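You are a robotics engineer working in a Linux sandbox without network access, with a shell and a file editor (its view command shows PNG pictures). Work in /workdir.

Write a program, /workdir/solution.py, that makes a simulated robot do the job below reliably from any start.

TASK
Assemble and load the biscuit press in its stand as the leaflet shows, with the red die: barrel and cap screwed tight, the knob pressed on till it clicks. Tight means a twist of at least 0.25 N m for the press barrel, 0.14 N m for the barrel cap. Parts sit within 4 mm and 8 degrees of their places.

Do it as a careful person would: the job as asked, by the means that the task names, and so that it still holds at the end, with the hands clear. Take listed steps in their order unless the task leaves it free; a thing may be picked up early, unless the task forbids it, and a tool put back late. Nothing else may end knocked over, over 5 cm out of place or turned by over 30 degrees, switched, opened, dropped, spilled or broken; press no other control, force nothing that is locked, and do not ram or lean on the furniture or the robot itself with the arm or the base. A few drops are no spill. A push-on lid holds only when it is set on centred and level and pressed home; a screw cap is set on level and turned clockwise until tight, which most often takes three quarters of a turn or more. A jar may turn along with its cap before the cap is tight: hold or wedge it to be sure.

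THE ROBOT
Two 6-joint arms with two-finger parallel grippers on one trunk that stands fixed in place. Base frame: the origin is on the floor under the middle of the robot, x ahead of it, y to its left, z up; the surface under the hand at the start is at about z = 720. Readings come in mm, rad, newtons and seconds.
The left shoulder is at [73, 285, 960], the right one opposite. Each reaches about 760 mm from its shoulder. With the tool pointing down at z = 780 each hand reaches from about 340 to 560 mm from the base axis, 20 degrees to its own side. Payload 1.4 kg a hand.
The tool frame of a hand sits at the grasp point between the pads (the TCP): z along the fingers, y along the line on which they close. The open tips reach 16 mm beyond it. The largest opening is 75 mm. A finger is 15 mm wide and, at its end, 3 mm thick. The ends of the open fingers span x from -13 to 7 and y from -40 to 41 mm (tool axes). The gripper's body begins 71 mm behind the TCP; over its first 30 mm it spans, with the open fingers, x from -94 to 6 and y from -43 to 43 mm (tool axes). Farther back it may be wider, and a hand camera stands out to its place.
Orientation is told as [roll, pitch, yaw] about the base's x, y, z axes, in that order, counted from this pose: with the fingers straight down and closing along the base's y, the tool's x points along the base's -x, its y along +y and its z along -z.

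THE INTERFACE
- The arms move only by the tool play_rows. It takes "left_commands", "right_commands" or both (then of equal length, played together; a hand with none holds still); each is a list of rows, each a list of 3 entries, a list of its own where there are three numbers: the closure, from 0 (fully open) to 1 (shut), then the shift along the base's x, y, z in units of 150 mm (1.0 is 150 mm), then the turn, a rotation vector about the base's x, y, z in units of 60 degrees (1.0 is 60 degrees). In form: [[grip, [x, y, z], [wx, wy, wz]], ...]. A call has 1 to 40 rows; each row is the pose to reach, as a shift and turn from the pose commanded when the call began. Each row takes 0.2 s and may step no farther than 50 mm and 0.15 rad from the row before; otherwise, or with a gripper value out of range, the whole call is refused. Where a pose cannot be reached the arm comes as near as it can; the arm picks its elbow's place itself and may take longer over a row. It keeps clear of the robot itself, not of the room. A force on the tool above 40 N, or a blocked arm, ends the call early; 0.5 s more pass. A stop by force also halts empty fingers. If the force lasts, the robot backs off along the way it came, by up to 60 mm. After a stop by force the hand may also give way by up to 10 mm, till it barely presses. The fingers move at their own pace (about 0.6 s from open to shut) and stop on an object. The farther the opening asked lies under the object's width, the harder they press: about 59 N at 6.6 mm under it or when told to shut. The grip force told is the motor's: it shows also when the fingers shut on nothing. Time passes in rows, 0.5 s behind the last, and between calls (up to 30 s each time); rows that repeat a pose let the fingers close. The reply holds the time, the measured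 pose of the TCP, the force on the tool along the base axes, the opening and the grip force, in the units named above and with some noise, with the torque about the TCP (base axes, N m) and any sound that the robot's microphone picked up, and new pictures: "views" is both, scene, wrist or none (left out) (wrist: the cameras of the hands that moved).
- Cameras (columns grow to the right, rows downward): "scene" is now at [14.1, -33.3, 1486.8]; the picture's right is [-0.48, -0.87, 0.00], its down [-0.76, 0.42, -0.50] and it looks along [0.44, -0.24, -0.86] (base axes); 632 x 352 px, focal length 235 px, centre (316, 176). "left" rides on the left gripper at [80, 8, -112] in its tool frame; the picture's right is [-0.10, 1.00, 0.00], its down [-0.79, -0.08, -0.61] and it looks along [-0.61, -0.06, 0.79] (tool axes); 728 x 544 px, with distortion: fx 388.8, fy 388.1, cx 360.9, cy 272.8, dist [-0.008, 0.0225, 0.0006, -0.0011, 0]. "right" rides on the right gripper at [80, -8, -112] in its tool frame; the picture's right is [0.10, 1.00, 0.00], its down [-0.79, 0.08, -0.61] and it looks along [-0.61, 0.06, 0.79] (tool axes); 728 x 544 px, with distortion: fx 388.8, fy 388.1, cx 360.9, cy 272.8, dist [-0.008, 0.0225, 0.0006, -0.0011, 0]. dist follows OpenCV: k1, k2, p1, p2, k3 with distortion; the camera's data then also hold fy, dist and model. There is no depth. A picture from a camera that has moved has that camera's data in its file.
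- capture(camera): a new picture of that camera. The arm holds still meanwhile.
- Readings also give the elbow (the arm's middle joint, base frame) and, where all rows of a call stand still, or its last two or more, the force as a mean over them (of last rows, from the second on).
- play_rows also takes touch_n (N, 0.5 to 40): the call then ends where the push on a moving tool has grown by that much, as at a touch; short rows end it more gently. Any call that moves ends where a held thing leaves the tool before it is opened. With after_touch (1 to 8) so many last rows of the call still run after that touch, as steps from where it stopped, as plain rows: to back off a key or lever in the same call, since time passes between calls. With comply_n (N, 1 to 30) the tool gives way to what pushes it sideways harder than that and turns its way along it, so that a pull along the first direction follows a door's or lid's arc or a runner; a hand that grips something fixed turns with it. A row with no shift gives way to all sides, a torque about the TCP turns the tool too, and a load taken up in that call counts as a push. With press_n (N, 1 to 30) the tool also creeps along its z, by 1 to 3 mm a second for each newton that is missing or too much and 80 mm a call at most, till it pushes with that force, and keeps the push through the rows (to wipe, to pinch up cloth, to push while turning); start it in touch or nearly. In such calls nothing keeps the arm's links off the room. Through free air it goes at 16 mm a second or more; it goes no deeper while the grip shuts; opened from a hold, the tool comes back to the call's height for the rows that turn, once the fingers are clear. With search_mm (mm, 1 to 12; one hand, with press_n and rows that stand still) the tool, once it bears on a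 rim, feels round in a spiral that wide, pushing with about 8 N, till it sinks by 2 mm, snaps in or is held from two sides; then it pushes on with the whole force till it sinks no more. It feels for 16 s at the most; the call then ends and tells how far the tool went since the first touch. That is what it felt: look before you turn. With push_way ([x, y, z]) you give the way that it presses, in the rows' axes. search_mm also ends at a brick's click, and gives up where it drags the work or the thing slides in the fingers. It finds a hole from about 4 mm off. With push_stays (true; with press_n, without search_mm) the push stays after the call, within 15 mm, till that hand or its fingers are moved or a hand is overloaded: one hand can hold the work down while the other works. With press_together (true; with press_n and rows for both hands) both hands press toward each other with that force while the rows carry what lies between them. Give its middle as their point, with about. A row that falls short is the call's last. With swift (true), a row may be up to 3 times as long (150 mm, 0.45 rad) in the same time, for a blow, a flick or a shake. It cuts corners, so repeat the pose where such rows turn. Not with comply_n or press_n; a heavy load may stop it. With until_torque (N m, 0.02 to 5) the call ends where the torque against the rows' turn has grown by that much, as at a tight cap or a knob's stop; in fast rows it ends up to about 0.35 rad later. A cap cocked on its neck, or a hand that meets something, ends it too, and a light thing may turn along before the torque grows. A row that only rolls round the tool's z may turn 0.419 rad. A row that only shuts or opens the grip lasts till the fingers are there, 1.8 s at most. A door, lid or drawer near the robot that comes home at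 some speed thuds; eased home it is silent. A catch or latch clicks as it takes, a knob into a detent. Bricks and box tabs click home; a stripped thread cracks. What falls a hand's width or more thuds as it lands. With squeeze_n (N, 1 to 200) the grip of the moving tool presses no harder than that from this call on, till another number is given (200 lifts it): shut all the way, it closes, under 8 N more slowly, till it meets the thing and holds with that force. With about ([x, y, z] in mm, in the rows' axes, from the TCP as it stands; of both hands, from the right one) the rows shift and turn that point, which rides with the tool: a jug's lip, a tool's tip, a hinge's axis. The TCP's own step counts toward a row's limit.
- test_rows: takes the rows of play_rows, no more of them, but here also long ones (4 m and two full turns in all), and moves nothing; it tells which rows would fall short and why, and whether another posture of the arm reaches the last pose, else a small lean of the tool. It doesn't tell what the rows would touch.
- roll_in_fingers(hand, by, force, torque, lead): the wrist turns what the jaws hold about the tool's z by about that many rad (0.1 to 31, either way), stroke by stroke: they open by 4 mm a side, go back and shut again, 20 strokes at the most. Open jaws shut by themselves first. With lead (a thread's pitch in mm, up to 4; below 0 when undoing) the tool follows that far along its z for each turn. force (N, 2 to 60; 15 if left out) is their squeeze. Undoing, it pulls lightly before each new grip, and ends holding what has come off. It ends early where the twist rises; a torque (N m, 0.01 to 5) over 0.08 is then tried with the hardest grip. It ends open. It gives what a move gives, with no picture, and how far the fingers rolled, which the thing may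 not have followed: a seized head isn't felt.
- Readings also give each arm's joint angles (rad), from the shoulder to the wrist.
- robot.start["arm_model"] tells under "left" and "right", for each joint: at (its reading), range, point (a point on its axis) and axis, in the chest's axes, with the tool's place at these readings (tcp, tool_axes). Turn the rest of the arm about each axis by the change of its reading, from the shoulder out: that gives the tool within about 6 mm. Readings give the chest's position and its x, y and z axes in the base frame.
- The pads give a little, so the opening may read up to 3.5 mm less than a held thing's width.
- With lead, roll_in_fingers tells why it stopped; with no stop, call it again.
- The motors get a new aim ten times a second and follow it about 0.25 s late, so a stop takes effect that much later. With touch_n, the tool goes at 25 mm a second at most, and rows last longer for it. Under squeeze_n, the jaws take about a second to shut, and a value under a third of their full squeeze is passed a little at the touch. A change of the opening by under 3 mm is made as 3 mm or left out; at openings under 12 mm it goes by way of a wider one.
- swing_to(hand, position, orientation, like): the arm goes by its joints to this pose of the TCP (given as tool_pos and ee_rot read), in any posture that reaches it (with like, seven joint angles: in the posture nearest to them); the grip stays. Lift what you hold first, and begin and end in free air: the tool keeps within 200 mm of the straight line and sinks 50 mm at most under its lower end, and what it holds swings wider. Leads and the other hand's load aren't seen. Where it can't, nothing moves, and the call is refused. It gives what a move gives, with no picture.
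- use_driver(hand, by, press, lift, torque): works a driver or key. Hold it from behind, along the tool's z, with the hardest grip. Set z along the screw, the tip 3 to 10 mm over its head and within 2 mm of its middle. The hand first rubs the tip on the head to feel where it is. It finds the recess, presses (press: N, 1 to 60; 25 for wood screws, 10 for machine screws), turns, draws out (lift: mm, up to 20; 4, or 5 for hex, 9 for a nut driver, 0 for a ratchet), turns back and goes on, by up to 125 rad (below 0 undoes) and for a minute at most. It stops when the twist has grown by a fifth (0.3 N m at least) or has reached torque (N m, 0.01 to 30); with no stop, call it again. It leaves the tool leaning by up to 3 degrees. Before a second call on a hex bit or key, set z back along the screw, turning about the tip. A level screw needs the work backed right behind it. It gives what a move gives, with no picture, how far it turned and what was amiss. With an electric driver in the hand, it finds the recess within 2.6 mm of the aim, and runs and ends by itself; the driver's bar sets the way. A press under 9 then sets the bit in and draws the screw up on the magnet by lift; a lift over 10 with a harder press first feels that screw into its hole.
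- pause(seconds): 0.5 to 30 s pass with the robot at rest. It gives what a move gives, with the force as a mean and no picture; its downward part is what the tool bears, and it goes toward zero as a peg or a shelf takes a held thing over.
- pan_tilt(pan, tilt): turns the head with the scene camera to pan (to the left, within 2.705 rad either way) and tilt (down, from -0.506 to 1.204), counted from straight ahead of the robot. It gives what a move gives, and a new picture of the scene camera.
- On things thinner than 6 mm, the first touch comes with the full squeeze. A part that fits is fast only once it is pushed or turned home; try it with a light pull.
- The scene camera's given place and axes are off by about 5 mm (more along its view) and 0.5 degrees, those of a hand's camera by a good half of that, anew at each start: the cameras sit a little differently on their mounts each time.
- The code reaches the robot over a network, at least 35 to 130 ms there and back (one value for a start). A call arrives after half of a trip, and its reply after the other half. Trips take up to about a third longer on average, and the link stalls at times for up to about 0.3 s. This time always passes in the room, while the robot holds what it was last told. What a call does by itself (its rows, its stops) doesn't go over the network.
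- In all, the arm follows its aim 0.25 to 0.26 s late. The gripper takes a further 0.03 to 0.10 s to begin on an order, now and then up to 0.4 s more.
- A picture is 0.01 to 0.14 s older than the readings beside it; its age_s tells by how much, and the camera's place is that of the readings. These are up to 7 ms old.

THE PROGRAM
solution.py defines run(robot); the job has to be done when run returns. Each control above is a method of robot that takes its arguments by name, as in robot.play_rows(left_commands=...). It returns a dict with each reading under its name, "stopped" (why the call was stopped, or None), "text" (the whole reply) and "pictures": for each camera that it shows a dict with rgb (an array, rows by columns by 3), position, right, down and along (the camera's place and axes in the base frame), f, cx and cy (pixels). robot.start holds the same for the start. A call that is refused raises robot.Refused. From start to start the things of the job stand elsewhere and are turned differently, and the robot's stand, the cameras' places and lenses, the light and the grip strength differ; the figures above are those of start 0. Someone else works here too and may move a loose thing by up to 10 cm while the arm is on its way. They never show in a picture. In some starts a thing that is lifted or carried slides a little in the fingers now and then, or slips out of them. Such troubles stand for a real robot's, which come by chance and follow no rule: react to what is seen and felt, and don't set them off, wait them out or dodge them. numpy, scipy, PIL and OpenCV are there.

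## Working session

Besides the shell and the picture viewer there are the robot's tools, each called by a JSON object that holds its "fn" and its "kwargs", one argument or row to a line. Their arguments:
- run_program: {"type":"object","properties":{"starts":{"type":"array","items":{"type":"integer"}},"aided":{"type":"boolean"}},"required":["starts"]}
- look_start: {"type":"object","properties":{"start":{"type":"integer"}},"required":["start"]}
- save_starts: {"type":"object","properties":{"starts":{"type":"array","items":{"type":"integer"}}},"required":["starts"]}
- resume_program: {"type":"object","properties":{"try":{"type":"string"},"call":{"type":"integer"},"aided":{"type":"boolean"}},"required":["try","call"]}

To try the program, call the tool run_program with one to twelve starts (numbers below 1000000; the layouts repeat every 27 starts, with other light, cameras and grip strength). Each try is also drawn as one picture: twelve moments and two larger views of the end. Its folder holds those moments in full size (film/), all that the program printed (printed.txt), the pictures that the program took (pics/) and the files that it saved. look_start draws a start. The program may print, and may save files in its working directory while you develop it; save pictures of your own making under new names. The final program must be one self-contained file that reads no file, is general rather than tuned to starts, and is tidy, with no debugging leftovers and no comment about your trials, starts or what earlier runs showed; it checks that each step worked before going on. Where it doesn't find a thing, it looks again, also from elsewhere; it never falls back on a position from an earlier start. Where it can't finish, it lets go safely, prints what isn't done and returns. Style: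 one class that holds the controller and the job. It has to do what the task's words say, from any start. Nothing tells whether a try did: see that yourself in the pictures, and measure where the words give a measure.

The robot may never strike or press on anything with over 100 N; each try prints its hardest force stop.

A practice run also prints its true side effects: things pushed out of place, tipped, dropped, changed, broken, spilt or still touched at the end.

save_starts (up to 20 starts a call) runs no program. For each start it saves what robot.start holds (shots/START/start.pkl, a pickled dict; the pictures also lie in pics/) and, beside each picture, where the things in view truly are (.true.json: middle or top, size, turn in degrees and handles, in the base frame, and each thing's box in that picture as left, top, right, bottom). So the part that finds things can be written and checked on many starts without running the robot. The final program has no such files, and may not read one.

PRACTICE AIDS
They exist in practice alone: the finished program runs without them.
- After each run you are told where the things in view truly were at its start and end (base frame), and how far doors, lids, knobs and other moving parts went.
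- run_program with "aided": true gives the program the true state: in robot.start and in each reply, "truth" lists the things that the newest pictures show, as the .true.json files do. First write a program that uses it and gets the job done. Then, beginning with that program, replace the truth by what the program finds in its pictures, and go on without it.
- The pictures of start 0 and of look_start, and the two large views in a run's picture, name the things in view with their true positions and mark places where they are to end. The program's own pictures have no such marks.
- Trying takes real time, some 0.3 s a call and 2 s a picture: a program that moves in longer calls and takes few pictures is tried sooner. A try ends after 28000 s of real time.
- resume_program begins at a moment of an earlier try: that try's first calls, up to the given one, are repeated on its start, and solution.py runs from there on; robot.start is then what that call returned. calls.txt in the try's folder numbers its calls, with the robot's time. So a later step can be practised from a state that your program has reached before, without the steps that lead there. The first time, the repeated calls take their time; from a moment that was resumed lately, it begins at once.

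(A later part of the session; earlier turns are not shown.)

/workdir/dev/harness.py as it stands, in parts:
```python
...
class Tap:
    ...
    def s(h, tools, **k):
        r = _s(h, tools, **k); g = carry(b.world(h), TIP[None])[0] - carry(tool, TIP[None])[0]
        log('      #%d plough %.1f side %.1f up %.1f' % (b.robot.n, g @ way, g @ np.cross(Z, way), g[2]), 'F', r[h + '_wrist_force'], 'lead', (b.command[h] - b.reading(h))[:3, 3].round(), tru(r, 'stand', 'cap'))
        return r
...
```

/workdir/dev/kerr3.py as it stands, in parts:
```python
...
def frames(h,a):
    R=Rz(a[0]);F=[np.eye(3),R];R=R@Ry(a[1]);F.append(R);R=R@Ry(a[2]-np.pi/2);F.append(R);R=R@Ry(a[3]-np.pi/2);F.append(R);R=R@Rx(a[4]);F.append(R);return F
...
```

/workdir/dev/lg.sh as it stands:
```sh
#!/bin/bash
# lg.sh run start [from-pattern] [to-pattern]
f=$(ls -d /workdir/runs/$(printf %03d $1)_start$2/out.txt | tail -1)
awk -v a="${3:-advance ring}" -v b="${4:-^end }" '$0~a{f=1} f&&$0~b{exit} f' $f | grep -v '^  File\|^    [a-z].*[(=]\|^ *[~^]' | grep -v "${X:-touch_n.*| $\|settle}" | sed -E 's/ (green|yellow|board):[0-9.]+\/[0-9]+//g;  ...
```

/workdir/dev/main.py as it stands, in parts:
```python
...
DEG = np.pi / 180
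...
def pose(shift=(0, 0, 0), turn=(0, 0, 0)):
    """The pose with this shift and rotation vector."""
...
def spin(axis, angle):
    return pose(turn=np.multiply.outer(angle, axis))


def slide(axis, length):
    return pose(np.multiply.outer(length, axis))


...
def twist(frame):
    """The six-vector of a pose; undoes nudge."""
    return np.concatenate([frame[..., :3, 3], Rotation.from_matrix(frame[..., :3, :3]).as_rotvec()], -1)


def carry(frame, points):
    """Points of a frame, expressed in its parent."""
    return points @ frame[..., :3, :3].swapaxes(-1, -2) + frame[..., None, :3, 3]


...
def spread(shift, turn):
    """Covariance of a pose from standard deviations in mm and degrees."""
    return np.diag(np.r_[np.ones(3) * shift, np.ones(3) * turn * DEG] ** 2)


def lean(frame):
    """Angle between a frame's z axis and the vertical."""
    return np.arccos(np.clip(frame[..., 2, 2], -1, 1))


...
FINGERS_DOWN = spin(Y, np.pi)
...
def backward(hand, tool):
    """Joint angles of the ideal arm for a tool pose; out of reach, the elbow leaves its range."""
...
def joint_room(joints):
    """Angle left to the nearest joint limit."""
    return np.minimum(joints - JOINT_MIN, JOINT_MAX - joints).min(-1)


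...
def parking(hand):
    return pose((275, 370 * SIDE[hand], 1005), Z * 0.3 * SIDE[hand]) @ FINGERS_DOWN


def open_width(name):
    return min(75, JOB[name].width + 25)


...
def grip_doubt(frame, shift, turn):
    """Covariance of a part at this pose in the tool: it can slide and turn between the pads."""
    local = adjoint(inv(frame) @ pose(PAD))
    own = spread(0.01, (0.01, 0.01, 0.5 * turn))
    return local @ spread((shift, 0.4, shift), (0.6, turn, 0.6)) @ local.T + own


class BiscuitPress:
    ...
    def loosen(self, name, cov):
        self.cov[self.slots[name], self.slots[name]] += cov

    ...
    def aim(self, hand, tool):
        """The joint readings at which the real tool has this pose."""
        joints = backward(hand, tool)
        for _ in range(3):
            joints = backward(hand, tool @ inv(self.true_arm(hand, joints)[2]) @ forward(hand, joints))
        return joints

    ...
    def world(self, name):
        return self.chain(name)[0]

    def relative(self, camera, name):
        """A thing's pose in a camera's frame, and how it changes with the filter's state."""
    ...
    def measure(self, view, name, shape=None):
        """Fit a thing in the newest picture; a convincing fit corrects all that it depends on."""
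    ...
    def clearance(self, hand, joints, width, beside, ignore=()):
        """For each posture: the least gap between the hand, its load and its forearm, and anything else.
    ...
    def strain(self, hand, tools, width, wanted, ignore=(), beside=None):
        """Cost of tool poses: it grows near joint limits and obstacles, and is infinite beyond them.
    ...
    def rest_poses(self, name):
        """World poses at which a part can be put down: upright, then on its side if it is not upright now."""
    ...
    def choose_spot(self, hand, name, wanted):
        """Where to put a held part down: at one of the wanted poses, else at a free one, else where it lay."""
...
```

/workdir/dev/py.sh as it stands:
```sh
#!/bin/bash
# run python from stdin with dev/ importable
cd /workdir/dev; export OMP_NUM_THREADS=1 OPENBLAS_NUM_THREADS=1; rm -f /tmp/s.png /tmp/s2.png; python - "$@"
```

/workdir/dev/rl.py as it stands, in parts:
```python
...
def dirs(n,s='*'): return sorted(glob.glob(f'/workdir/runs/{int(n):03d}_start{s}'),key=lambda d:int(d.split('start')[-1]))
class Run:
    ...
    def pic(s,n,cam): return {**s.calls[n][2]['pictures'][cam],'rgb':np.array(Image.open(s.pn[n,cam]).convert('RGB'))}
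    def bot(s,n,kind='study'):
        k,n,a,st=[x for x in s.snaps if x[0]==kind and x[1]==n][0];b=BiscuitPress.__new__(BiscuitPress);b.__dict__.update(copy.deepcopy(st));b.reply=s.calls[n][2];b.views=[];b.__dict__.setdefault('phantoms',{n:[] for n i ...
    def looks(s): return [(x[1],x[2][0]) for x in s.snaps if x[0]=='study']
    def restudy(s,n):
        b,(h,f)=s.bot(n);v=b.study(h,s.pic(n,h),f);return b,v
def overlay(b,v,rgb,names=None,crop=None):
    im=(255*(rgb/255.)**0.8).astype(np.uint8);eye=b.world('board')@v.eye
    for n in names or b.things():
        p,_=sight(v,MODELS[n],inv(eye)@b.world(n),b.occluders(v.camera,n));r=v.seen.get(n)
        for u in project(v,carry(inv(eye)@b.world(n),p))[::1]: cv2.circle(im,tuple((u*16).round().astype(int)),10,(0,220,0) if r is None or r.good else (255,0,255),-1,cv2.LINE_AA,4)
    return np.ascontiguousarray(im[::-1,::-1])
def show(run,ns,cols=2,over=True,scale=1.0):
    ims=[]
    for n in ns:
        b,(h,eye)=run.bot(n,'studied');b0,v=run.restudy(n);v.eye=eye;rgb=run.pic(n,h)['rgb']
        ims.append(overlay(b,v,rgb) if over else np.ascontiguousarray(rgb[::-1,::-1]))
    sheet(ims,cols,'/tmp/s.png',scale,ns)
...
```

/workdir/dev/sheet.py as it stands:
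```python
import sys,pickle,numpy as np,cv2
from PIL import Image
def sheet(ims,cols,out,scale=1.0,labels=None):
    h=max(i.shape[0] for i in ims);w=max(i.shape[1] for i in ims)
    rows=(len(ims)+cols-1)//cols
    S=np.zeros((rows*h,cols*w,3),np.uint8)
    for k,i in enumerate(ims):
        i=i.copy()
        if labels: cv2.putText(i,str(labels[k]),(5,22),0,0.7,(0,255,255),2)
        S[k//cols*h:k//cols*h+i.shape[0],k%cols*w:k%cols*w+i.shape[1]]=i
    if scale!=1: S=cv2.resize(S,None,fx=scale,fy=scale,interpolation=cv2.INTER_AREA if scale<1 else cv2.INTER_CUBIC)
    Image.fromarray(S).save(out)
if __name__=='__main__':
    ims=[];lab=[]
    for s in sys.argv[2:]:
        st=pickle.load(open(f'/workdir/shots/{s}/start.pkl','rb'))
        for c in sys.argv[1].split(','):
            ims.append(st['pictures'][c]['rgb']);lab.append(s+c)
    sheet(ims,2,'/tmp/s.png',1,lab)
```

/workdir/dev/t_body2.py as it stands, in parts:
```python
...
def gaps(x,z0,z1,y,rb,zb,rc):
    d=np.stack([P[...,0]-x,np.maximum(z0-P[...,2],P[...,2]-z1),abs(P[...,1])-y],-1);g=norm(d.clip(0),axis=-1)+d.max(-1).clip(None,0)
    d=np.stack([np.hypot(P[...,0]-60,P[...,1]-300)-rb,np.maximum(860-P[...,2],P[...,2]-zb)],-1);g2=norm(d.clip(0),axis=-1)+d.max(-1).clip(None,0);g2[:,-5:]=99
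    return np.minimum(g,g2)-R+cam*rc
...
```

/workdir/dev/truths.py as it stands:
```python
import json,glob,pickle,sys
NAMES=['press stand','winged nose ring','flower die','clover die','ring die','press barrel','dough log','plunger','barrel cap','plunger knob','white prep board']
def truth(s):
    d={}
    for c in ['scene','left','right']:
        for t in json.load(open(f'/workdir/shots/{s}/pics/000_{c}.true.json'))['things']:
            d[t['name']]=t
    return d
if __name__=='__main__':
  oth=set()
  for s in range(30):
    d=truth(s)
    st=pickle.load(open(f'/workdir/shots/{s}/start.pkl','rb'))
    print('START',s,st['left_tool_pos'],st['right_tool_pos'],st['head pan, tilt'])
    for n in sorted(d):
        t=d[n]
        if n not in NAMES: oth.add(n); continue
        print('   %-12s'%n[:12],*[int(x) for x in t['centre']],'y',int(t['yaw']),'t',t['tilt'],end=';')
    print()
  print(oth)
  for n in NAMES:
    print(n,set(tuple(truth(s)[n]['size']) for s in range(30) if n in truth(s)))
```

```bash
cd /workdir/dev; ./py.sh <<'E'
from rl import *
r=Run(33,76)
np.set_printoptions(precision=2,suppress=True,linewidth=220)
show(r,[453,457,464],3,True,0.75)
b,(h,_)=r.bot(464,'studied')
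print(b.slack,b.joints[h],b.frames['knob'], lean(b.world(h)@FINGERS_DOWN)/DEG, lean(b.world('knob'))/DEG)
print(b.world(h))
b0,_=r.bot(464,'study'); print(b0.frames['knob'])
turns=spin(Z,np.arange(72)*5*DEG)
for spots in (b.rest_poses('knob'),[b.origin]):
    options=np.vstack([s@turns for s in spots]); tools=options@inv(b.frames['knob'])
    for hh in (4,25):
        T=slide(Z,hh)@tools; j=b.aim(h,T); room=joint_room(j); gaps=b.clearance(h,j,open_width('knob'),(backward('left',parking('left')),75),['knob'])
        ok=room>0.009
        print(len(spots),hh,ok.sum(),room.max(),gaps[ok].max() if ok.any() else None, gaps.max())
E
```

```text
4.0 [0.23 1.36 0.71 0.06 0.12 0.26] [[-0.42 -0.35 -0.84 16.42]
 [-0.64  0.77 -0.    0.  ]
 [ 0.64  0.53 -0.55 26.77]
 [ 0.    0.    0.    1.  ]] 57.35805437410405 8.560741658121971
[[  -0.43   -0.45    0.78  737.37]
 [  -0.36    0.88    0.31 -113.64]
 [  -0.83   -0.15   -0.54  780.93]
 [   0.      0.      0.      1.  ]]
[[-0.42 -0.35 -0.84 16.42]
 [-0.64  0.77 -0.    0.  ]
 [ 0.64  0.53 -0.55 26.77]
 [ 0.    0.    0.    1.  ]]
14 4 400 1.1129111872080903 29.194823479963134 31.35939406714124
14 25 400 1.1687830420923397 50.19474121821088 50.19474121821088
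1 4 9 0.39559577104139276 21.51841825410306 39.88290669938078
1 25 10 0.4126855472831431 40.67149458955038 52.618127140451634
```

View /tmp/s.png

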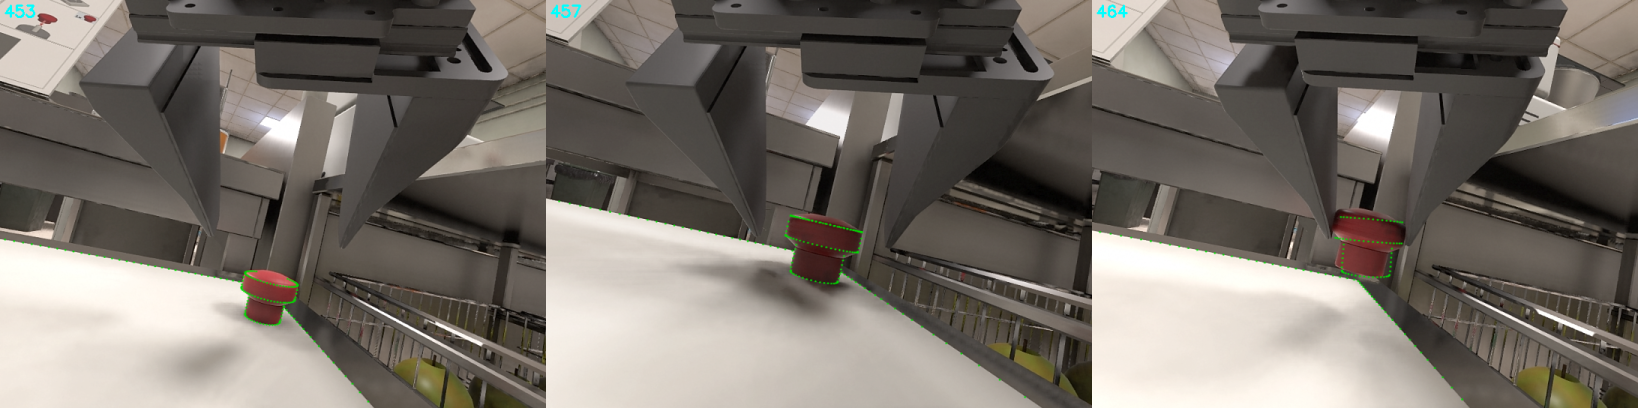

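```bash
cd /workdir/dev; ./py.sh <<'E'
from rl import *
r=Run(33,76)
np.set_printoptions(precision=2,suppress=True,linewidth=220)
b,(h,_)=r.bot(464,'studied')
try: print(b.choose_spot(h,'knob',()))
except Exception as e: print(e)
turns=spin(Z,np.arange(72)*5*DEG)
options=np.vstack([s@turns for s in b.rest_poses('knob')]); tools=options@inv(b.frames['knob'])
for hh in (4,25):
    c=b.strain(h,slide(Z,hh)@tools,open_width('knob'),16,['knob']); print(np.isnan(c).sum(),np.isfinite(c).sum(), c.min())
print(len(b.tried), b.parents, b.lost)
print(r.calls[464][2]['text'][:1500])
E
tail -20 /workdir/runs/033_start76/out.txt; tail -5 /workdir/runs/033_start76/calls.txt | cut -c1-200
```

```text
[[  0.7    0.71   0.   381.61]
 [ -0.71   0.7   -0.    78.6 ]
 [ -0.    -0.     1.   730.  ]
 [  0.     0.     0.     1.  ]]
0 304 0.0
0 324 0.0
8 {('left', 0): None, ('left', 1): None, ('left', 2): None, ('left', 3): None, ('left', 4): None, ('left', 5): None, ('left', 'tool'): None, ('left', 'jitter'): None, ('left', 'camera'): 'left', ('right', 0): None, ('right', 1): None, ('right', 2): None, ('right', 3): None, ('right', 4): None, ('right', 5): None, ('right', 'tool'): None, ('right', 'jitter'): None, ('right', 'camera'): 'right', 'board': None, 'stand': 'board', 'green die': 'board', 'yellow die': 'board', 'die': 'stand', 'knob': 'right', 'dough': 'stand', 'cap': 'stand', 'barrel': 'stand', 'ring': 'stand', 'plunger': 'stand'} set()
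t: 1114.3
left_tool_pos: [291.9, 364.7, 1004.4]
left_ee_rot: [-0.019, -0.052, 0.311]
left_wrist_force: [0.4, -0.2, 0.3]
left_mean force: [0.61, -0.05, 0.46]
left_moment: [-0.03, -0.02, 0.01]
left_gripper_width: 34.1
left_finger_force: 0.0
left_joint angles: [-0.288, 0.003, 0.0, 1.717, 1.368, 1.553, 0.021]
left_elbow: [80.0, 306.0, 1224.0]
right_tool_pos: [741.9, -132.5, 783.3]
right_ee_rot: [-0.288, -0.983, 0.709]
right_wrist_force: [2.4, 0.5, -1.1]
right_mean force: [1.97, 0.42, -1.28]
right_moment: [0.01, 0.01, 0.01]
right_gripper_width: 34.8
right_finger_force: 55.3
right_joint angles: [0.229, 1.365, 0.0, 0.71, 0.061, 1.456, -0.262]
right_elbow: [330.7, -237.0, 1013.9]
right joints allow a turn about the tool's z of: [2.269, -1.745]
chest position: [-0.0, -0.0, 960.0]
chest axes: [[1.0, 0.0, 0.0], [0.0, 1.0, 0.0], [0.0, 0.0, 1.0]]
head pan, tilt: [0.0, 1.051]
#450 t1068 pick knob R{hand=right cost=16.93 spots=([381.6  78.4 730. ]<0,[339.3 121.  730. ]<0,[297.1 163.7 730. ]<0,[360.8 184.6 730. ]<0)}
   #453 look right board:1.00/1 knob:0.74/1
   #455 look right board:0.97/0 knob:0.66/0
   #457 look right board:0.95/0 knob:0.56/1
   #461 right 1 {'squeeze_n': 60} F [-1.2, -0.3, 0.1] M [-0.04, -0.02, 0.01] w 34.8 55.9 | 
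   #464 look right board:0.98/1 !knob:0.31/6
#464 t1114 set_down right knob ([381.6  78.4 730. ]<0,[339.3 121.  730. ]<0,[297.1 163.7 730. ]<0,[360.8 184.6 730. ]<0)
#464 t1114 withdraw
#464 t1114 set_down right knob
end board None [487.8  99.4 724.5]<0 [487.8  99.4 730. ]<0
end stand board [492.4  87.3 743.5]<0 [11.8 -5.4 -0.5]<0
end green die board [304.9 291.3 733.8]<0 [-265.1    5.3   -0.1]<0
end yellow die board [379.5 330.  733.7]<0 [-240.    85.5   -0.3]<0
end die stand [491.7  87.  754.5]<1 [ 0.1  0.8 21.1]<1
end knob right [ 750.3 -107.7  765.7]<11 [18.   2.3 25.9]<114
end dough stand [492.7  87.  792.9]<0 [-0.3  0.  28.6]<0
end cap stand [492.9  87.2 856.5]<1 [ -0.2   0.5 117.5]<0
end barrel stand [492.6  87.2 808.8]<0 [-0.2 -0.1 29.5]<1
end ring stand [492.4  87.1 758.3]<0 [-0.1  0.2 16.5]<0
end plunger stand [492.8  87.3 877.4]<1 [ -0.1   0.7 114.6]<0
460 1108.9 s play_rows
461 1110.8 s play_rows
462 1111.9 s pause
463 1113.5 s play_rows
464 1114.3 s play_rows
```

```bash
cd /workdir/dev; ./py.sh <<'E'
from rl import *
r=Run(33,76)
np.set_printoptions(precision=2,suppress=True,linewidth=220)
for n in (457,461,464): print([ (x['centre'],x['tilt']) for x in r.calls[n][2].get('truth',[]) if x['name']=='plunger knob'])
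ims=[]
for k in range(3):
    b,v=r.restudy(464); print(v.seen['knob'].support, lean(b.frames['knob'])/DEG, b.frames['knob'][:3,3])
    b.loosen('knob',grip_doubt(b.frames['knob'],5,12)); x=b.measure(v,'knob'); print('  wide',x.support,x.surprise,lean(b.frames['knob'])/DEG,b.frames['knob'][:3,3])
    ims.append(overlay(b,v,r.pic(464,'right')['rgb'])[230:420,260:480])
ims.append(np.ascontiguousarray(r.pic(464,'right')['rgb'][::-1,::-1][230:420,260:480]))
ims.append(np.ascontiguousarray(np.dstack([v.tints['red']]*3)[::-1,::-1][230:420,260:480]))
sheet(ims,3,'/tmp/s.png',2.5,list(range(5)))
E
```

```text
[([754.0, -128.0, 744.0], 0)]
[([753.0, -128.0, 745.0], 1)]
[([752.0, -128.0, 768.0], 1)]
0.28888888888888886 123.21204471182199 [16.42  0.   26.77]
  wide 0.5026502837608116 9.38839125749944 113.57586476304729 [18.05  2.25 25.91]
0.24390243902439024 123.21204471182199 [16.42  0.   26.77]
  wide 0.46409331420284244 5.661643428884076 111.75166970227164 [23.32  1.57 19.62]
0.2777777777777778 123.21204471182199 [16.42  0.   26.77]
  wide 0.5026534772337016 9.661258791618726 113.65579609131392 [18.06  2.26 25.81]
```

View /tmp/s.png

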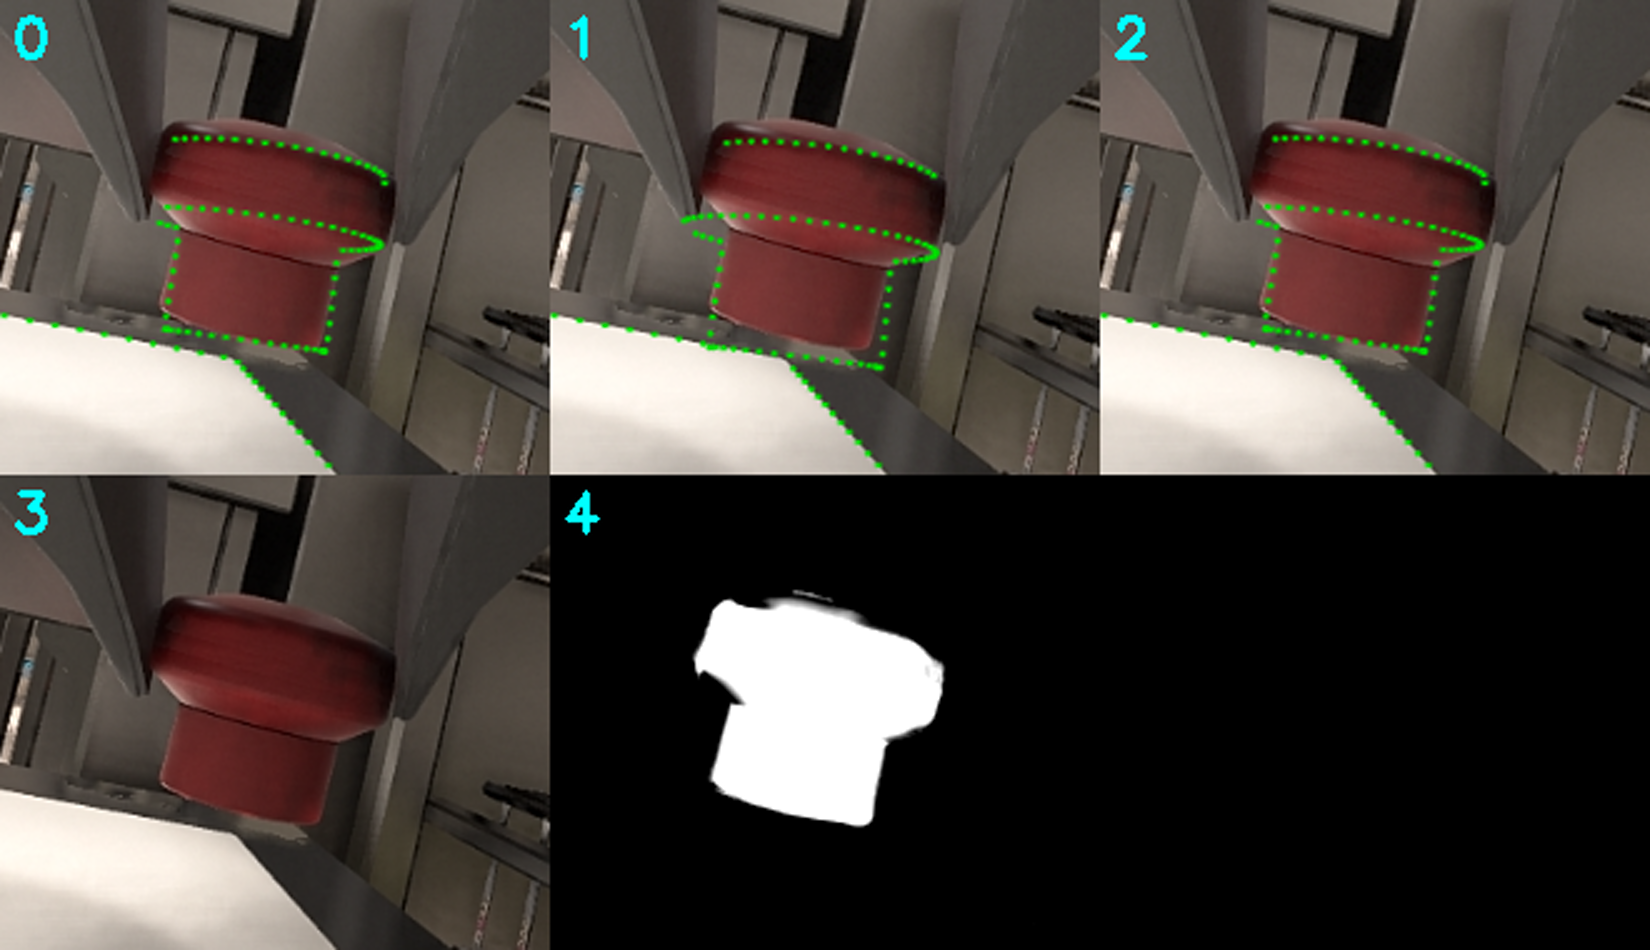

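```bash
cd /workdir; W=190 dev/lg.sh 33 60 "advance die" "advance barrel" | grep -v bear | head -70; echo ....; X=bear W=190 dev/lg.sh 33 60 "advance dough" "advance cap" | head -90
```

```text
#59 t161 advance die
#59 t161 plan die -> R{hand=left cost=8.94 spots=([408.2 -97.3 730. ]<0,[ 403.5 -157.1  730. ]<0,[ 465.6 -131.9  730. ]<0,[ 460.9 -191.7  730. ]<0)} 16.6s
#59 t161 pick die R{hand=left cost=8.94 spots=([408.2 -97.3 730. ]<0,[ 403.5 -157.1  730. ]<0,[ 465.6 -131.9  730. ]<0,[ 460.9 -191.7  730. ]<0)}
   #62 look left die:0.96/2 cap:0.79/4
   #64 look left die:0.83/18 cap:0.69/1
   #66 look left die:0.93/9
   #70 left 1 {'squeeze_n': 20} F [-2.1, 1.1, 0.5] M [0.01, -0.03, 0.0] w 46.2 15.7 | 
   #73 look left die:1.00/3
#73 t206 set_down left die ([408.2 -97.3 730. ]<0,[ 403.5 -157.1  730. ]<0,[ 465.6 -131.9  730. ]<0,[ 460.9 -191.7  730. ]<0)
   #76 look left !board:0.15/2 die:0.99/1 !knob:0.23/26 cap:0.86/21 !barrel:0.06/3
   #83 look left !board:0.15/10 die:0.96/0 knob:0.35/35 !cap:0.34/1 !barrel:0.04/0
#83 t228 advance die
#83 t228 locate barrel
   #86 look left stand:0.51/2 !die:0.13/0 !knob:0.24/0 dough:0.68/6 !cap:0.06/0 ring:0.62/0
   #88 look left stand:0.59/2 !die:0.32/1 dough:0.64/1 !cap:0.00/0 ring:0.51/0
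#88 t242 find barrel 2 views 0.55 -> True 3.8s
#88 t242 plan die -> R{hand=right cost=9.47 spots=([408.5 -64.7 730. ]<0,[ 404.4 -124.5  730. ]<0,[466.3 -98.7 730. ]<0,[ 462.2 -158.5  730. ]<0)} 18.9s
#88 t242 pick die R{hand=right cost=9.47 spots=([408.5 -64.7 730. ]<0,[ 404.4 -124.5  730. ]<0,[466.3 -98.7 730. ]<0,[ 462.2 -158.5  730. ]<0)}
   #91 look right die:0.87/19 barrel:0.79/1
   #93 look right die:0.93/5 barrel:0.71/4
   #95 look right !board:0.17/0 die:0.96/3 barrel:0.95/2
   #97 right 1 {'squeeze_n': 20} F [-1.4, -1.8, 1.6] M [-0.01, -0.07, 0.05] w 46.5 16.8 | 
   #100 look right die:0.97/0 barrel:0.76/4
#100 t292 set_down right die ([408.5 -64.7 730. ]<0,[ 404.4 -124.5  730. ]<0,[466.3 -98.7 730. ]<0,[ 462.2 -158.5  730. ]<0)
   #103 look right stand:0.63/1 die:0.97/0 barrel:0.41/9
   #109 look right !board:0.33/13 die:0.99/3 barrel:0.63/10
#109 t313 advance die
#109 t313 locate cap
   #112 look right !green:0.01/0 !barrel:0.31/0
   #114 look right stand:0.58/2 !yellow:0.31/0 !die:0.28/1 barrel:0.37/1 ring:0.67/3
#114 t326 find cap 2 views 0.55 -> True 0.4s
#114 t326 plan die -> R{hand=right cost=8.19 spots=([408.9 -64.1 730. ]<0,[ 405.1 -124.   730. ]<0,[466.9 -97.9 730. ]<0,[ 463.  -157.8  730. ]<0)} 19.5s
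#114 t326 pick die R{hand=right cost=8.19 spots=([408.9 -64.1 730. ]<0,[ 405.1 -124.   730. ]<0,[466.9 -97.9 730. ]<0,[ 463.  -157.8  730. ]<0)}
   #116 look right stand:0.49/2 !board:0.34/1 die:0.92/19 !knob:0.28/0 cap:0.72/4 barrel:0.63/8
   #118 look right die:0.50/1 !cap:0.25/0 !barrel:0.33/1
   #120 look right !board:0.30/7 die:0.61/3 cap:0.84/1 barrel:0.76/2
   #122 right 1 {'squeeze_n': 20} F [4.8, 2.8, -0.7] M [0.05, 0.04, 0.04] w 46.9 16.1 | 
   #125 look right die:0.70/2 cap:0.85/12 barrel:0.52/3
#125 t364 set_down right die ([408.9 -64.1 730. ]<0,[ 405.1 -124.   730. ]<0,[466.9 -97.9 730. ]<0,[ 463.  -157.8  730. ]<0)
   #127 look right stand:0.70/3 die:0.78/0 barrel:0.38/8 !ring:0.29/0
   #134 look right stand:0.62/2 !board:0.19/0 die:1.00/1 barrel:0.50/16 !ring:0.31/1
#134 t379 advance die
#134 t379 plan die -> R{hand=right cost=4.48 spots=()} 0.2s
#134 t379 pick die R{hand=right cost=4.48 spots=()}
   #136 look right die:0.87/19 cap:0.88/2 barrel:0.50/1
   #138 look right !board:0.28/0 die:0.85/2 cap:0.91/2 barrel:0.71/2
   #140 look right !board:0.00/0 die:0.87/1 cap:0.86/3 barrel:0.73/1
   #143 right 1 {'squeeze_n': 20} F [5.3, 1.5, -0.2] M [0.03, 0.1, -0.04] w 46.9 16.4 | 
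   #146 look right die:0.95/0 cap:0.59/9 barrel:0.73/13
#146 t405 advance die
#146 t405 insert right die
   #148 look right stand:0.73/1 die:0.98/0 dough:1.00/0 ring:0.73/3
   #151 look right stand:0.69/3 die:0.91/0 dough:0.90/1 ring:0.77/1
   #158 look right stand:0.72/3 die:0.91/0 dough:0.76/1 ring:0.74/2
#163 t448 enter right die 3.14 24.30 -> True 37.3s
#167 t452 check_seat right die 5 3.14
   #168 look right stand:0.66/2 die:0.66/1 dough:0.83/2 ring:0.51/3
#168 t453 advance die
   in_place die True xy [ 0.1 -0.2] h 4.3 lean 0.3 st[637 -131 744 y-167 t0] di[638 -131 754 y62 t0]
....
#338 t848 advance dough
#338 t848 locate green die
   #342 look left
   #344 look left !cap:0.07/0
#344 t862 find green die 2 views 0.55 -> True 0.4s
#344 t862 plan dough -> R{hand=right cost=4.20 spots=()} 0.2s
#344 t862 pick dough R{hand=right cost=4.20 spots=()}
   #347 look right stand:0.50/3 dough:0.36/2 barrel:0.73/3 ring:0.79/3
   #349 look right stand:0.62/1 dough:0.36/6 barrel:0.79/2 ring:0.86/0
   #351 look right stand:0.42/0 dough:0.40/3 barrel:0.80/2 ring:0.88/1
   #355 right 1 {'squeeze_n': 3} F [2.4, 0.7, 0.3] M [0.01, 0.04, 0.03] w 36.0 6.0 | 
   #358 look right stand:0.52/4 dough:0.90/6 barrel:0.78/1 ring:0.87/0
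#358 t889 advance dough
#358 t889 insert right dough
   #360 look right dough:0.89/1 barrel:0.64/7
   #363 look right dough:0.89/2 barrel:0.70/7
#368 t912 enter right dough 3.14 100 -> True 13.6s
#372 t919 check_seat right dough 0 3.14
   #373 look right barrel:0.62/4
#373 t920 advance dough
   in_place dough True xy [-0.1  0. ] h -0.0 lean 0.4 st[639 -130 744 y-168 t0] do[639 -131 794 y73 t0]
#373 t920 advance plunger
#373 t920 locate plunger
   #375 look right stand:0.51/1 !yellow:0.15/0 !cap:0.16/0
   #377 look right stand:0.57/4 !yellow:0.17/0 !cap:0.12/0 barrel:0.60/1 ring:0.77/5
#377 t929 find plunger 2 views 0.55 -> False 3.7s
   #380 look left stand:0.74/3 !green:0.22/1 !knob:0.22/0 barrel:0.90/0 ring:0.55/0
   #382 look left stand:0.70/7 !green:0.06/0 barrel:0.74/0 ring:0.55/1
   #384 look left !green:0.08/0
   #387 look right stand:0.77/1 barrel:0.69/4 ring:0.74/0
   #389 look right stand:0.65/2 !knob:0.19/0 barrel:0.65/1 ring:0.60/0
   #391 look right stand:0.40/1 !knob:0.21/0 barrel:0.39/0 ring:0.49/0
#391 t957 find plunger 8 views 0.45 -> True 11.2s
#391 t957 locate yellow die
   #394 look left !green:0.05/0
   #396 look left stand:0.54/0 !green:0.05/0
#396 t979 find yellow die 2 views 0.55 -> True 0.3s
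#396 t979 locate cap
   #398 look left stand:0.71/5 !knob:0.30/0 plunger:0.53/4
   #400 look left stand:0.68/1 !knob:0.22/0 plunger:0.58/3
#400 t988 find cap 2 views 0.55 -> True 0.4s
#400 t988 plan plunger -> R{hand=right cost=2.90 spots=()} 0.2s
#400 t988 pick plunger R{hand=right cost=2.90 spots=()}
   #403 look right stand:0.64/4 !board:0.10/0 barrel:0.77/1 ring:0.68/1 !plunger:0.19/2
#403 t998 advance plunger
#403 t998 locate plunger
   #406 look right stand:0.67/3 !board:0.10/0 !yellow:0.03/0 !knob:0.08/0 cap:0.89/5 barrel:0.71/1 ring:0.68/1
   #408 look right stand:0.69/3 !knob:0.12/0 barrel:0.66/2 ring:0.51/1
#408 t1007 find plunger 2 views 0.55 -> False 3.7s
   #411 look left stand:0.71/0 !cap:0.14/0 barrel:0.60/1 ring:0.52/0
   #413 look left stand:0.68/2 !yellow:0.29/0 !cap:0.09/0 barrel:0.69/0 ring:0.53/0
   #415 look left !yellow:0.32/0
   #418 look right stand:0.74/1 cap:0.63/13 barrel:0.68/4 ring:0.75/0
   #420 look right stand:0.73/1 !yellow:0.15/0 cap:0.81/3 ring:0.94/0
   #422 look right stand:0.56/2 !yellow:0.18/0 cap:0.86/4
#422 t1034 find plunger 8 views 0.45 -> True 11.1s
#422 t1034 locate green die
   #425 look left
   #427 look left !cap:0.06/0 plunger:0.67/7
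#427 t1055 find green die 2 views 0.55 -> True 0.4s
#427 t1055 locate yellow die
   #429 look left
   #431 look left stand:0.54/0 plunger:0.66/3
#431 t1064 find yellow die 2 views 0.55 -> True 0.2s
#431 t1064 locate knob
   #434 look right stand:0.91/2 cap:0.73/2 !plunger:0.21/19
   #436 look right stand:0.70/3 barrel:0.72/2 ring:0.68/2 !plunger:0.30/6
#436 t1076 find knob 2 views 0.55 -> True 0.2s
#436 t1076 plan plunger -> R{hand=right cost=2.90 spots=()} 0.2s
#436 t1076 pick plunger R{hand=right cost=2.90 spots=()}
   #438 look right stand:0.70/6 !board:0.18/0 barrel:0.63/3 ring:0.51/1 !plunger:0.19/11
#438 t1080 advance plunger
#438 t1080 locate plunger
   #441 look right stand:0.66/0 !board:0.21/0 !green:0.13/0 knob:0.70/0 cap:0.87/4 barrel:0.69/2 ring:0.62/0
   #443 look right stand:0.68/1 knob:0.37/2 barrel:0.63/2 ring:0.56/3
#443 t1091 find plunger 2 views 0.55 -> False 3.8s
   #446 look left stand:0.72/1 !green:0.14/0 !knob:0.18/0 !cap:0.15/0 barrel:0.82/1 ring:0.56/0
   #448 look left stand:0.69/3 !cap:0.11/0 barrel:0.60/0 ring:0.53/0
   #450 look left !green:0.32/0 !yellow:0.25/0
   #453 look right stand:0.71/0 !green:0.08/0 cap:0.68/1 barrel:0.65/3 ring:0.73/0
   #455 look right stand:0.83/1 !green:0.12/0 !yellow:0.17/0 knob:0.52/4 cap:0.80/2 ring:0.71/0
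   #457 look right stand:0.62/2 !yellow:0.15/0 knob:0.55/1 cap:0.86/2
#457 t1118 find plunger 8 views 0.45 -> True 13.9s
#457 t1118 locate green die
   #460 look left
   #462 look left !cap:0.06/0 plunger:0.66/6
#462 t1142 find green die 2 views 0.55 -> True 0.5s
#462 t1142 locate yellow die
   #464 look left
   #466 look left stand:0.53/0 plunger:0.36/2
```

```bash
cd /workdir; awk '/advance die/{exit} {print}' runs/033_start60/out.txt | grep -v "bear\|settle" | cut -c1-200; cd dev; ./py.sh <<'E'
from rl import *
r=Run(33,60)
np.set_printoptions(precision=1,suppress=True,linewidth=220)
T=truth(6)
for n,h in r.looks()[:34]:
    b,_=r.bot(n,'studied')
    f=inv(b.world('board'))@b.world('stand')
    B=T['white prep board'];Bp=pose([*B['centre'][:2],730],Z*B['yaw']*DEG)
    print(n,h,'board',b.world('board')[:3,3],'yaw %.1f'%(np.arctan2(*b.world('board')[1::-1,0])/DEG),'stand in board',f[:3,3],'true',carry(inv(Bp),np.array([T['press stand']['centre']]))[0],'joints',b.joints[h])
E
```

```text
#0 t0 survey
#3 t6 find stand 1 views -> True 1.1s
   #5 look left left:0.93/5 stand:0.63/3 board:0.76/12
   #7 look left left:0.87/0 stand:0.68/4 !board:0.03/0
   #9 look left stand:0.76/2 board:0.82/38
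   #11 look left stand:0.75/2 board:0.62/14
   #13 look left board:0.79/31
   #16 look right right:0.85/3 stand:0.85/6 !board:0.27/17
   #18 look right right:0.85/0 stand:0.76/2 !board:0.02/0
   #20 look right stand:0.77/9 board:0.57/22
   #22 look right stand:0.76/1 board:0.45/7
   #24 look right stand:0.48/1 board:0.56/6
#24 t50 find green die 10 views -> True 1.6s
#24 t50 find yellow die 10 views -> True 1.7s
#24 t50 find die 10 views -> True 2.4s
#24 t50 find knob 10 views -> True 27.4s
#24 t50 find dough 10 views -> True 5.6s
#24 t50 find cap 10 views -> True 41.6s
#24 t50 find barrel 10 views -> True 40.1s
#24 t50 find ring 10 views -> True 55.5s
#24 t50 find plunger 10 views -> False 10.8s
#24 t50 secure barrel
#24 t50 advance ring
#24 t50 plan ring -> R{hand=right cost=3.62 spots=()} 0.2s
#24 t50 pick ring R{hand=right cost=3.62 spots=()}
   #26 look right stand:0.75/3 board:0.48/19 knob:0.55/9 dough:0.73/5 barrel:0.52/2 ring:0.62/14
   #28 look right stand:0.70/2 board:0.53/5 knob:0.52/4 dough:0.62/3 barrel:0.59/3 ring:0.75/9
   #30 look right stand:0.69/8 board:0.43/2 knob:0.53/8 dough:0.61/1 barrel:0.82/0 ring:0.82/7
   #32 right 1 {'squeeze_n': 60} F [-1.0, -1.9, 0.2] M [-0.01, -0.03, -0.04] w 56.8 54.0 | 
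   #35 look right stand:0.70/2 board:0.48/2 knob:0.62/1 dough:0.79/3 !barrel:0.02/0 ring:0.83/0
#35 t99 advance ring
#35 t99 insert right ring
   #37 look right stand:0.76/14 board:1.00/0 dough:0.77/28 ring:0.73/0
   #40 look right stand:0.75/5 board:0.75/7 dough:0.86/2 ring:0.81/0
   #46 look right stand:0.76/6 board:0.55/7 dough:0.82/1 ring:0.73/0
   #51 rub ring x2 27.4 -> 24.4 (25.8) st[637 -131 744 y-167 t0] ri[637 -131 766 y13 t1]
#51 t138 enter right ring 0.00 28 -> True 40.0s
   #55 rub ring x3 22.9 -> 23.6 (20.0) st[637 -131 744 y-167 t0] ri[638 -130 765 y13 t2]
#58 t160 check_seat right ring 16 0.00
   #59 look right stand:0.57/2 board:1.00/12 dough:0.71/2 ring:0.65/1
#59 t161 advance ring
   in_place ring True xy [ 0.2 -0.3] h 16.5 lean 0.8 st[637 -131 744 y-167 t0] ri[637 -131 758 y13 t0]
5 left board [506.4  54.  730. ] yaw -92.6 stand in board [191.4 146.4  -9.9] true [177.5 131.3  14. ] joints [-0.6  1.   1.1  0.4 -0.   0.6]
7 left board [507.5  55.4 730. ] yaw -92.9 stand in board [191.6 146.3  -9.9] true [177.5 131.3  14. ] joints [-0.7  0.9  1.2  0.3  0.  -0.6]
9 left board [510.9  50.8 730. ] yaw -93.4 stand in board [190.4 144.5  -9.7] true [177.5 131.3  14. ] joints [-0.5  0.3  1.6  1.1  0.   0. ]
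11 left board [508.   47.4 730. ] yaw -93.2 stand in board [188.  144.   -9.6] true [177.5 131.3  14. ] joints [-0.2  0.2  1.7  1.1  0.   0. ]
13 left board [513.8  46.5 730. ] yaw -93.9 stand in board [188.6 144.1  -9.6] true [177.5 131.3  14. ] joints [0.2 0.2 1.7 1.1 0.  0. ]
16 right board [511.5  45.2 730. ] yaw -94.2 stand in board [188.5 144.1  -9.6] true [177.5 131.3  14. ] joints [ 0.3  0.9  1.   0.9 -0.   0.6]
18 right board [511.4  45.1 730. ] yaw -94.2 stand in board [188.5 144.1  -9.6] true [177.5 131.3  14. ] joints [ 0.3  0.8  1.   0.9 -0.  -0.6]
20 right board [507.8  43.8 730. ] yaw -94.9 stand in board [187.8 143.1  -9.4] true [177.5 131.3  14. ] joints [ 0.7  0.5  1.3  1.1 -0.  -0.1]
22 right board [507.8  43.4 730. ] yaw -94.9 stand in board [187.6 142.7  -9.3] true [177.5 131.3  14. ] joints [ 0.5  0.2  1.6  1.  -0.  -0.1]
24 right board [508.8  43.8 730. ] yaw -94.7 stand in board [187.5 142.6  -9.3] true [177.5 131.3  14. ] joints [ 0.1  0.1  1.8  1.  -0.  -0.1]
26 right board [509.7  45.6 730. ] yaw -94.6 stand in board [187.4 142.2  -9. ] true [177.5 131.3  14. ] joints [ 0.8  0.6  1.8  0.6 -0.6 -1.4]
28 right board [509.6  45.6 730. ] yaw -94.5 stand in board [187.2 142.1  -8.9] true [177.5 131.3  14. ] joints [ 0.7  0.7  1.8  0.5 -0.7 -1.4]
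30 right board [509.7  45.7 730. ] yaw -94.5 stand in board [187.  141.9  -8.7] true [177.5 131.3  14. ] joints [ 0.7  0.7  1.8  0.4 -0.6 -1.3]
35 right board [509.7  45.5 730. ] yaw -94.5 stand in board [187.  141.8  -8.7] true [177.5 131.3  14. ] joints [ 0.7  0.6  1.8  0.5 -0.6 -1.3]
37 right board [509.9  45.5 730. ] yaw -94.5 stand in board [187.  141.6  -8.6] true [177.5 131.3  14. ] joints [ 0.3  0.9  1.2  0.3 -0.1 -0.1]
40 right board [509.9  45.8 730. ] yaw -94.4 stand in board [187.  141.6  -8.5] true [177.5 131.3  14. ] joints [ 0.3  1.   1.2  0.2 -0.1 -0.1]
46 right board [509.9  45.9 730. ] yaw -94.4 stand in board [187.  141.6  -8.4] true [177.5 131.3  14. ] joints [ 0.3  1.   1.2  0.2 -0.1 -0.1]
59 right board [509.6  45.2 730. ] yaw -94.5 stand in board [186.8 140.7  -8.4] true [177.5 131.3  14. ] joints [ 0.3  0.9  1.2  0.4 -0.1 -0.1]
62 left board [509.   46.2 730. ] yaw -94.4 stand in board [186.8 140.6  -8.4] true [177.5 131.3  14. ] joints [-0.5  0.7  1.7  0.9  0.2 -0.2]
64 left board [508.   47.8 730. ] yaw -94.2 stand in board [186.7 140.6  -8.3] true [177.5 131.3  14. ] joints [-0.5  0.6  1.9  0.6  0.2 -0.2]
66 left board [507.3  48.9 730. ] yaw -94.0 stand in board [186.6 140.6  -8.2] true [177.5 131.3  14. ] joints [-0.5  0.7  1.9  0.6  0.2 -0.2]
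73 left board [506.6  49.9 730. ] yaw -93.9 stand in board [186.6 140.6  -8.2] true [177.5 131.3  14. ] joints [-0.5  0.6  1.9  0.6  0.2 -0.2]
76 left board [507.6  49.1 730. ] yaw -94.0 stand in board [186.9 140.6  -8.2] true [177.5 131.3  14. ] joints [-1.   1.1  1.   0.9  0.4 -1.8]
83 left board [506.7  49.1 730. ] yaw -93.9 stand in board [186.9 140.6  -8.2] true [177.5 131.3  14. ] joints [-1.   1.1  1.   1.1  0.4 -1.8]
86 left board [506.6  48.9 730. ] yaw -93.9 stand in board [186.7 140.6  -8.2] true [177.5 131.3  14. ] joints [-0.6  0.6  1.3  0.9  0.   0.6]
88 left board [506.5  48.9 730. ] yaw -93.9 stand in board [186.8 141.   -8.2] true [177.5 131.3  14. ] joints [-0.6  0.6  1.4  0.9  0.  -0.6]
91 right board [506.5  50.4 730. ] yaw -93.7 stand in board [186.6 141.   -8.2] true [177.5 131.3  14. ] joints [ 0.7  0.6  1.7  0.8 -0.   1.6]
93 right board [506.4  50.  730. ] yaw -93.8 stand in board [186.6 141.   -8.2] true [177.5 131.3  14. ] joints [ 0.7  0.7  1.7  0.7 -0.   1.6]
95 right board [506.2  49.8 730. ] yaw -93.8 stand in board [186.6 141.   -8.2] true [177.5 131.3  14. ] joints [ 0.7  0.8  1.7  0.6 -0.   1.6]
100 right board [506.2  49.9 730. ] yaw -93.8 stand in board [186.6 141.   -8.2] true [177.5 131.3  14. ] joints [ 0.7  0.7  1.7  0.7 -0.   1.6]
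103 right board [506.4  50.4 730. ] yaw -93.7 stand in board [186.6 140.9  -8.1] true [177.5 131.3  14. ] joints [ 0.5  0.8  1.6  0.7  0.  -1.5]
109 right board [506.3  49.9 730. ] yaw -93.7 stand in board [186.6 140.9  -8.1] true [177.5 131.3  14. ] joints [ 0.5  0.7  1.5  0.8  0.  -1.5]
112 right board [506.3  49.9 730. ] yaw -93.7 stand in board [186.7 140.9  -8.1] true [177.5 131.3  14. ] joints [ 0.9  0.6  1.2  1.1 -0.   0.5]
114 right board [506.5  49.8 730. ] yaw -93.7 stand in board [186.9 141.   -8.1] true [177.5 131.3  14. ] joints [ 0.9  0.6  1.2  1.1 -0.  -0.6]
```

```bash
cd /workdir/dev; ./py.sh <<'E'
from rl import *
np.set_printoptions(precision=1,suppress=True,linewidth=220)
for run in (30,32,33):
  for d in dirs(run):
    r=Run(d)
    for n,h in r.looks():
        b,_=r.bot(n)
        if b.bracing==h:
            b1,_=r.bot(n,'studied')
            g,sl=b.relative((h,'camera'),'cap'); cov=sl@b.cov@sl.T+spread(0.25,0.1)
            g1,_=b1.relative((h,'camera'),'cap')
            s=twist(inv(g)@g1)
            print(run,r.start,n,h,'J',b.joints[h],'inn',s[:3],'sd',np.sqrt(np.diag(cov))[:3],'chi2 %.1f'%(s@solve(cov,s)),'J5 off %.1f'%(twist(b1.frames[h,4])[3]/DEG), 'stand z %.1f'%b.frames['stand'][2,3])
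            break
E
```

```text
30 2 445 right J [ 0.4  0.9  1.5 -0.7  1.1  0.2] inn [0.8 1.  0.1] sd [1.4 1.4 0.9] chi2 0.9 J5 off 2.1 stand z -0.7
30 3 398 left J [-0.5  0.6  2.4 -1.2 -0.9 -0.1] inn [ 1.5 -0.9 -3. ] sd [1.6 1.8 1.6] chi2 5.0 J5 off 0.4 stand z 0.0
30 11 420 left J [-0.2  0.6  2.3 -1.  -1.2 -0.3] inn [-2.7  0.6  0. ] sd [3.1 2.7 2.8] chi2 2.7 J5 off -1.8 stand z -0.2
30 12 405 left J [-0.4  0.6  2.3 -1.2 -1.1 -0.1] inn [-2.1  2.5 -4.4] sd [3.2 4.8 3.9] chi2 2.7 J5 off 0.1 stand z 0.2
30 16 547 left J [-0.4  1.1  1.2 -0.5 -1.2 -0.2] inn [-0.1  1.2 -0.2] sd [0.7 0.8 0.7] chi2 3.1 J5 off 0.7 stand z -0.5
30 24 383 left J [-0.3  0.6  2.2 -1.  -1.2 -0.2] inn [ 1.3  0.5 -2.1] sd [1.  1.5 1.2] chi2 7.4 J5 off -0.4 stand z 0.0
32 58 447 left J [-0.2  0.4  2.4 -0.8 -1.4 -0.5] inn [-1.5  0.  -2.5] sd [0.9 1.  0.8] chi2 11.2 J5 off -1.3 stand z 0.2
32 59 398 right J [ 0.2  0.5  2.5 -1.2  1.2  0.1] inn [-0.   0.8 -0.3] sd [1.9 2.9 1.9] chi2 2.7 J5 off -1.1 stand z 0.2
32 62 399 right J [ 0.2  0.3  2.7 -1.   1.1  0.3] inn [-0.2  2.3 -2.3] sd [2.4 1.6 2.1] chi2 4.2 J5 off 0.2 stand z -0.1
32 64 450 left J [-0.2  0.4  2.5 -0.9 -1.4 -0.4] inn [-0.4 -1.1  0.8] sd [1.7 1.8 1.5] chi2 0.8 J5 off 1.0 stand z 0.1
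32 67 393 left J [-0.4  0.5  2.5 -1.2 -1.3 -0.2] inn [0.  1.  0.5] sd [1.1 1.3 1.1] chi2 1.1 J5 off 0.6 stand z 0.2
32 77 392 left J [-0.4  0.7  2.1 -1.  -1.1 -0.2] inn [-0.  -0.  -1.6] sd [0.9 0.8 1. ] chi2 3.2 J5 off 0.9 stand z -0.4
32 80 423 left J [-0.5  0.7  2.1 -1.1 -0.5 -0.1] inn [ 0.7  0.8 -1. ] sd [0.7 0.6 0.6] chi2 5.0 J5 off 1.5 stand z -0.5
33 54 412 left J [-0.3  0.6  2.1 -0.9 -1.3 -0.2] inn [-0.3  1.1 -0.7] sd [1.  1.5 1.1] chi2 1.5 J5 off -0.2 stand z 0.1
33 55 404 right J [ 0.2  0.1  2.8 -0.8  1.2  0.5] inn [ 0.1 -0.3 -1.6] sd [2.5 1.9 2.1] chi2 0.6 J5 off 2.4 stand z 0.1
33 60 734 left J [-0.4  1.   1.5 -0.8 -0.6 -0.1] inn [-3.2  0.1  4.1] sd [1.3 1.2 0.9] chi2 29.0 J5 off -1.8 stand z -6.8
33 61 535 right J [ 0.2  0.9  1.6 -0.8  1.2  0.1] inn [ 0.1  1.5 -1. ] sd [0.8 1.  0.6] chi2 8.0 J5 off -1.2 stand z -0.9
33 63 454 left J [-0.5  0.5  2.3 -0.9 -1.4 -0.4] inn [0. 0. 0.] sd [1.7 1.9 1.6] chi2 0.0 J5 off 2.6 stand z -0.7
33 68 472 right J [ 0.6  0.6  2.2 -1.2  0.7  0.1] inn [ 0.4 -0.4 -2.4] sd [0.8 0.5 0.6] chi2 17.1 J5 off 0.1 stand z -0.0
33 76 420 right J [ 0.3  0.8  1.8 -0.7  1.3  0.3] inn [ 0.2  0.  -0. ] sd [0.8 0.9 0.7] chi2 0.7 J5 off -0.9 stand z -0.5
33 79 532 left J [-0.6  0.9  1.5 -0.8 -0.6 -0.1] inn [ 0.1 -2.7 -0.7] sd [1.6 1.6 1.3] chi2 3.8 J5 off -0.3 stand z -0.5
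```

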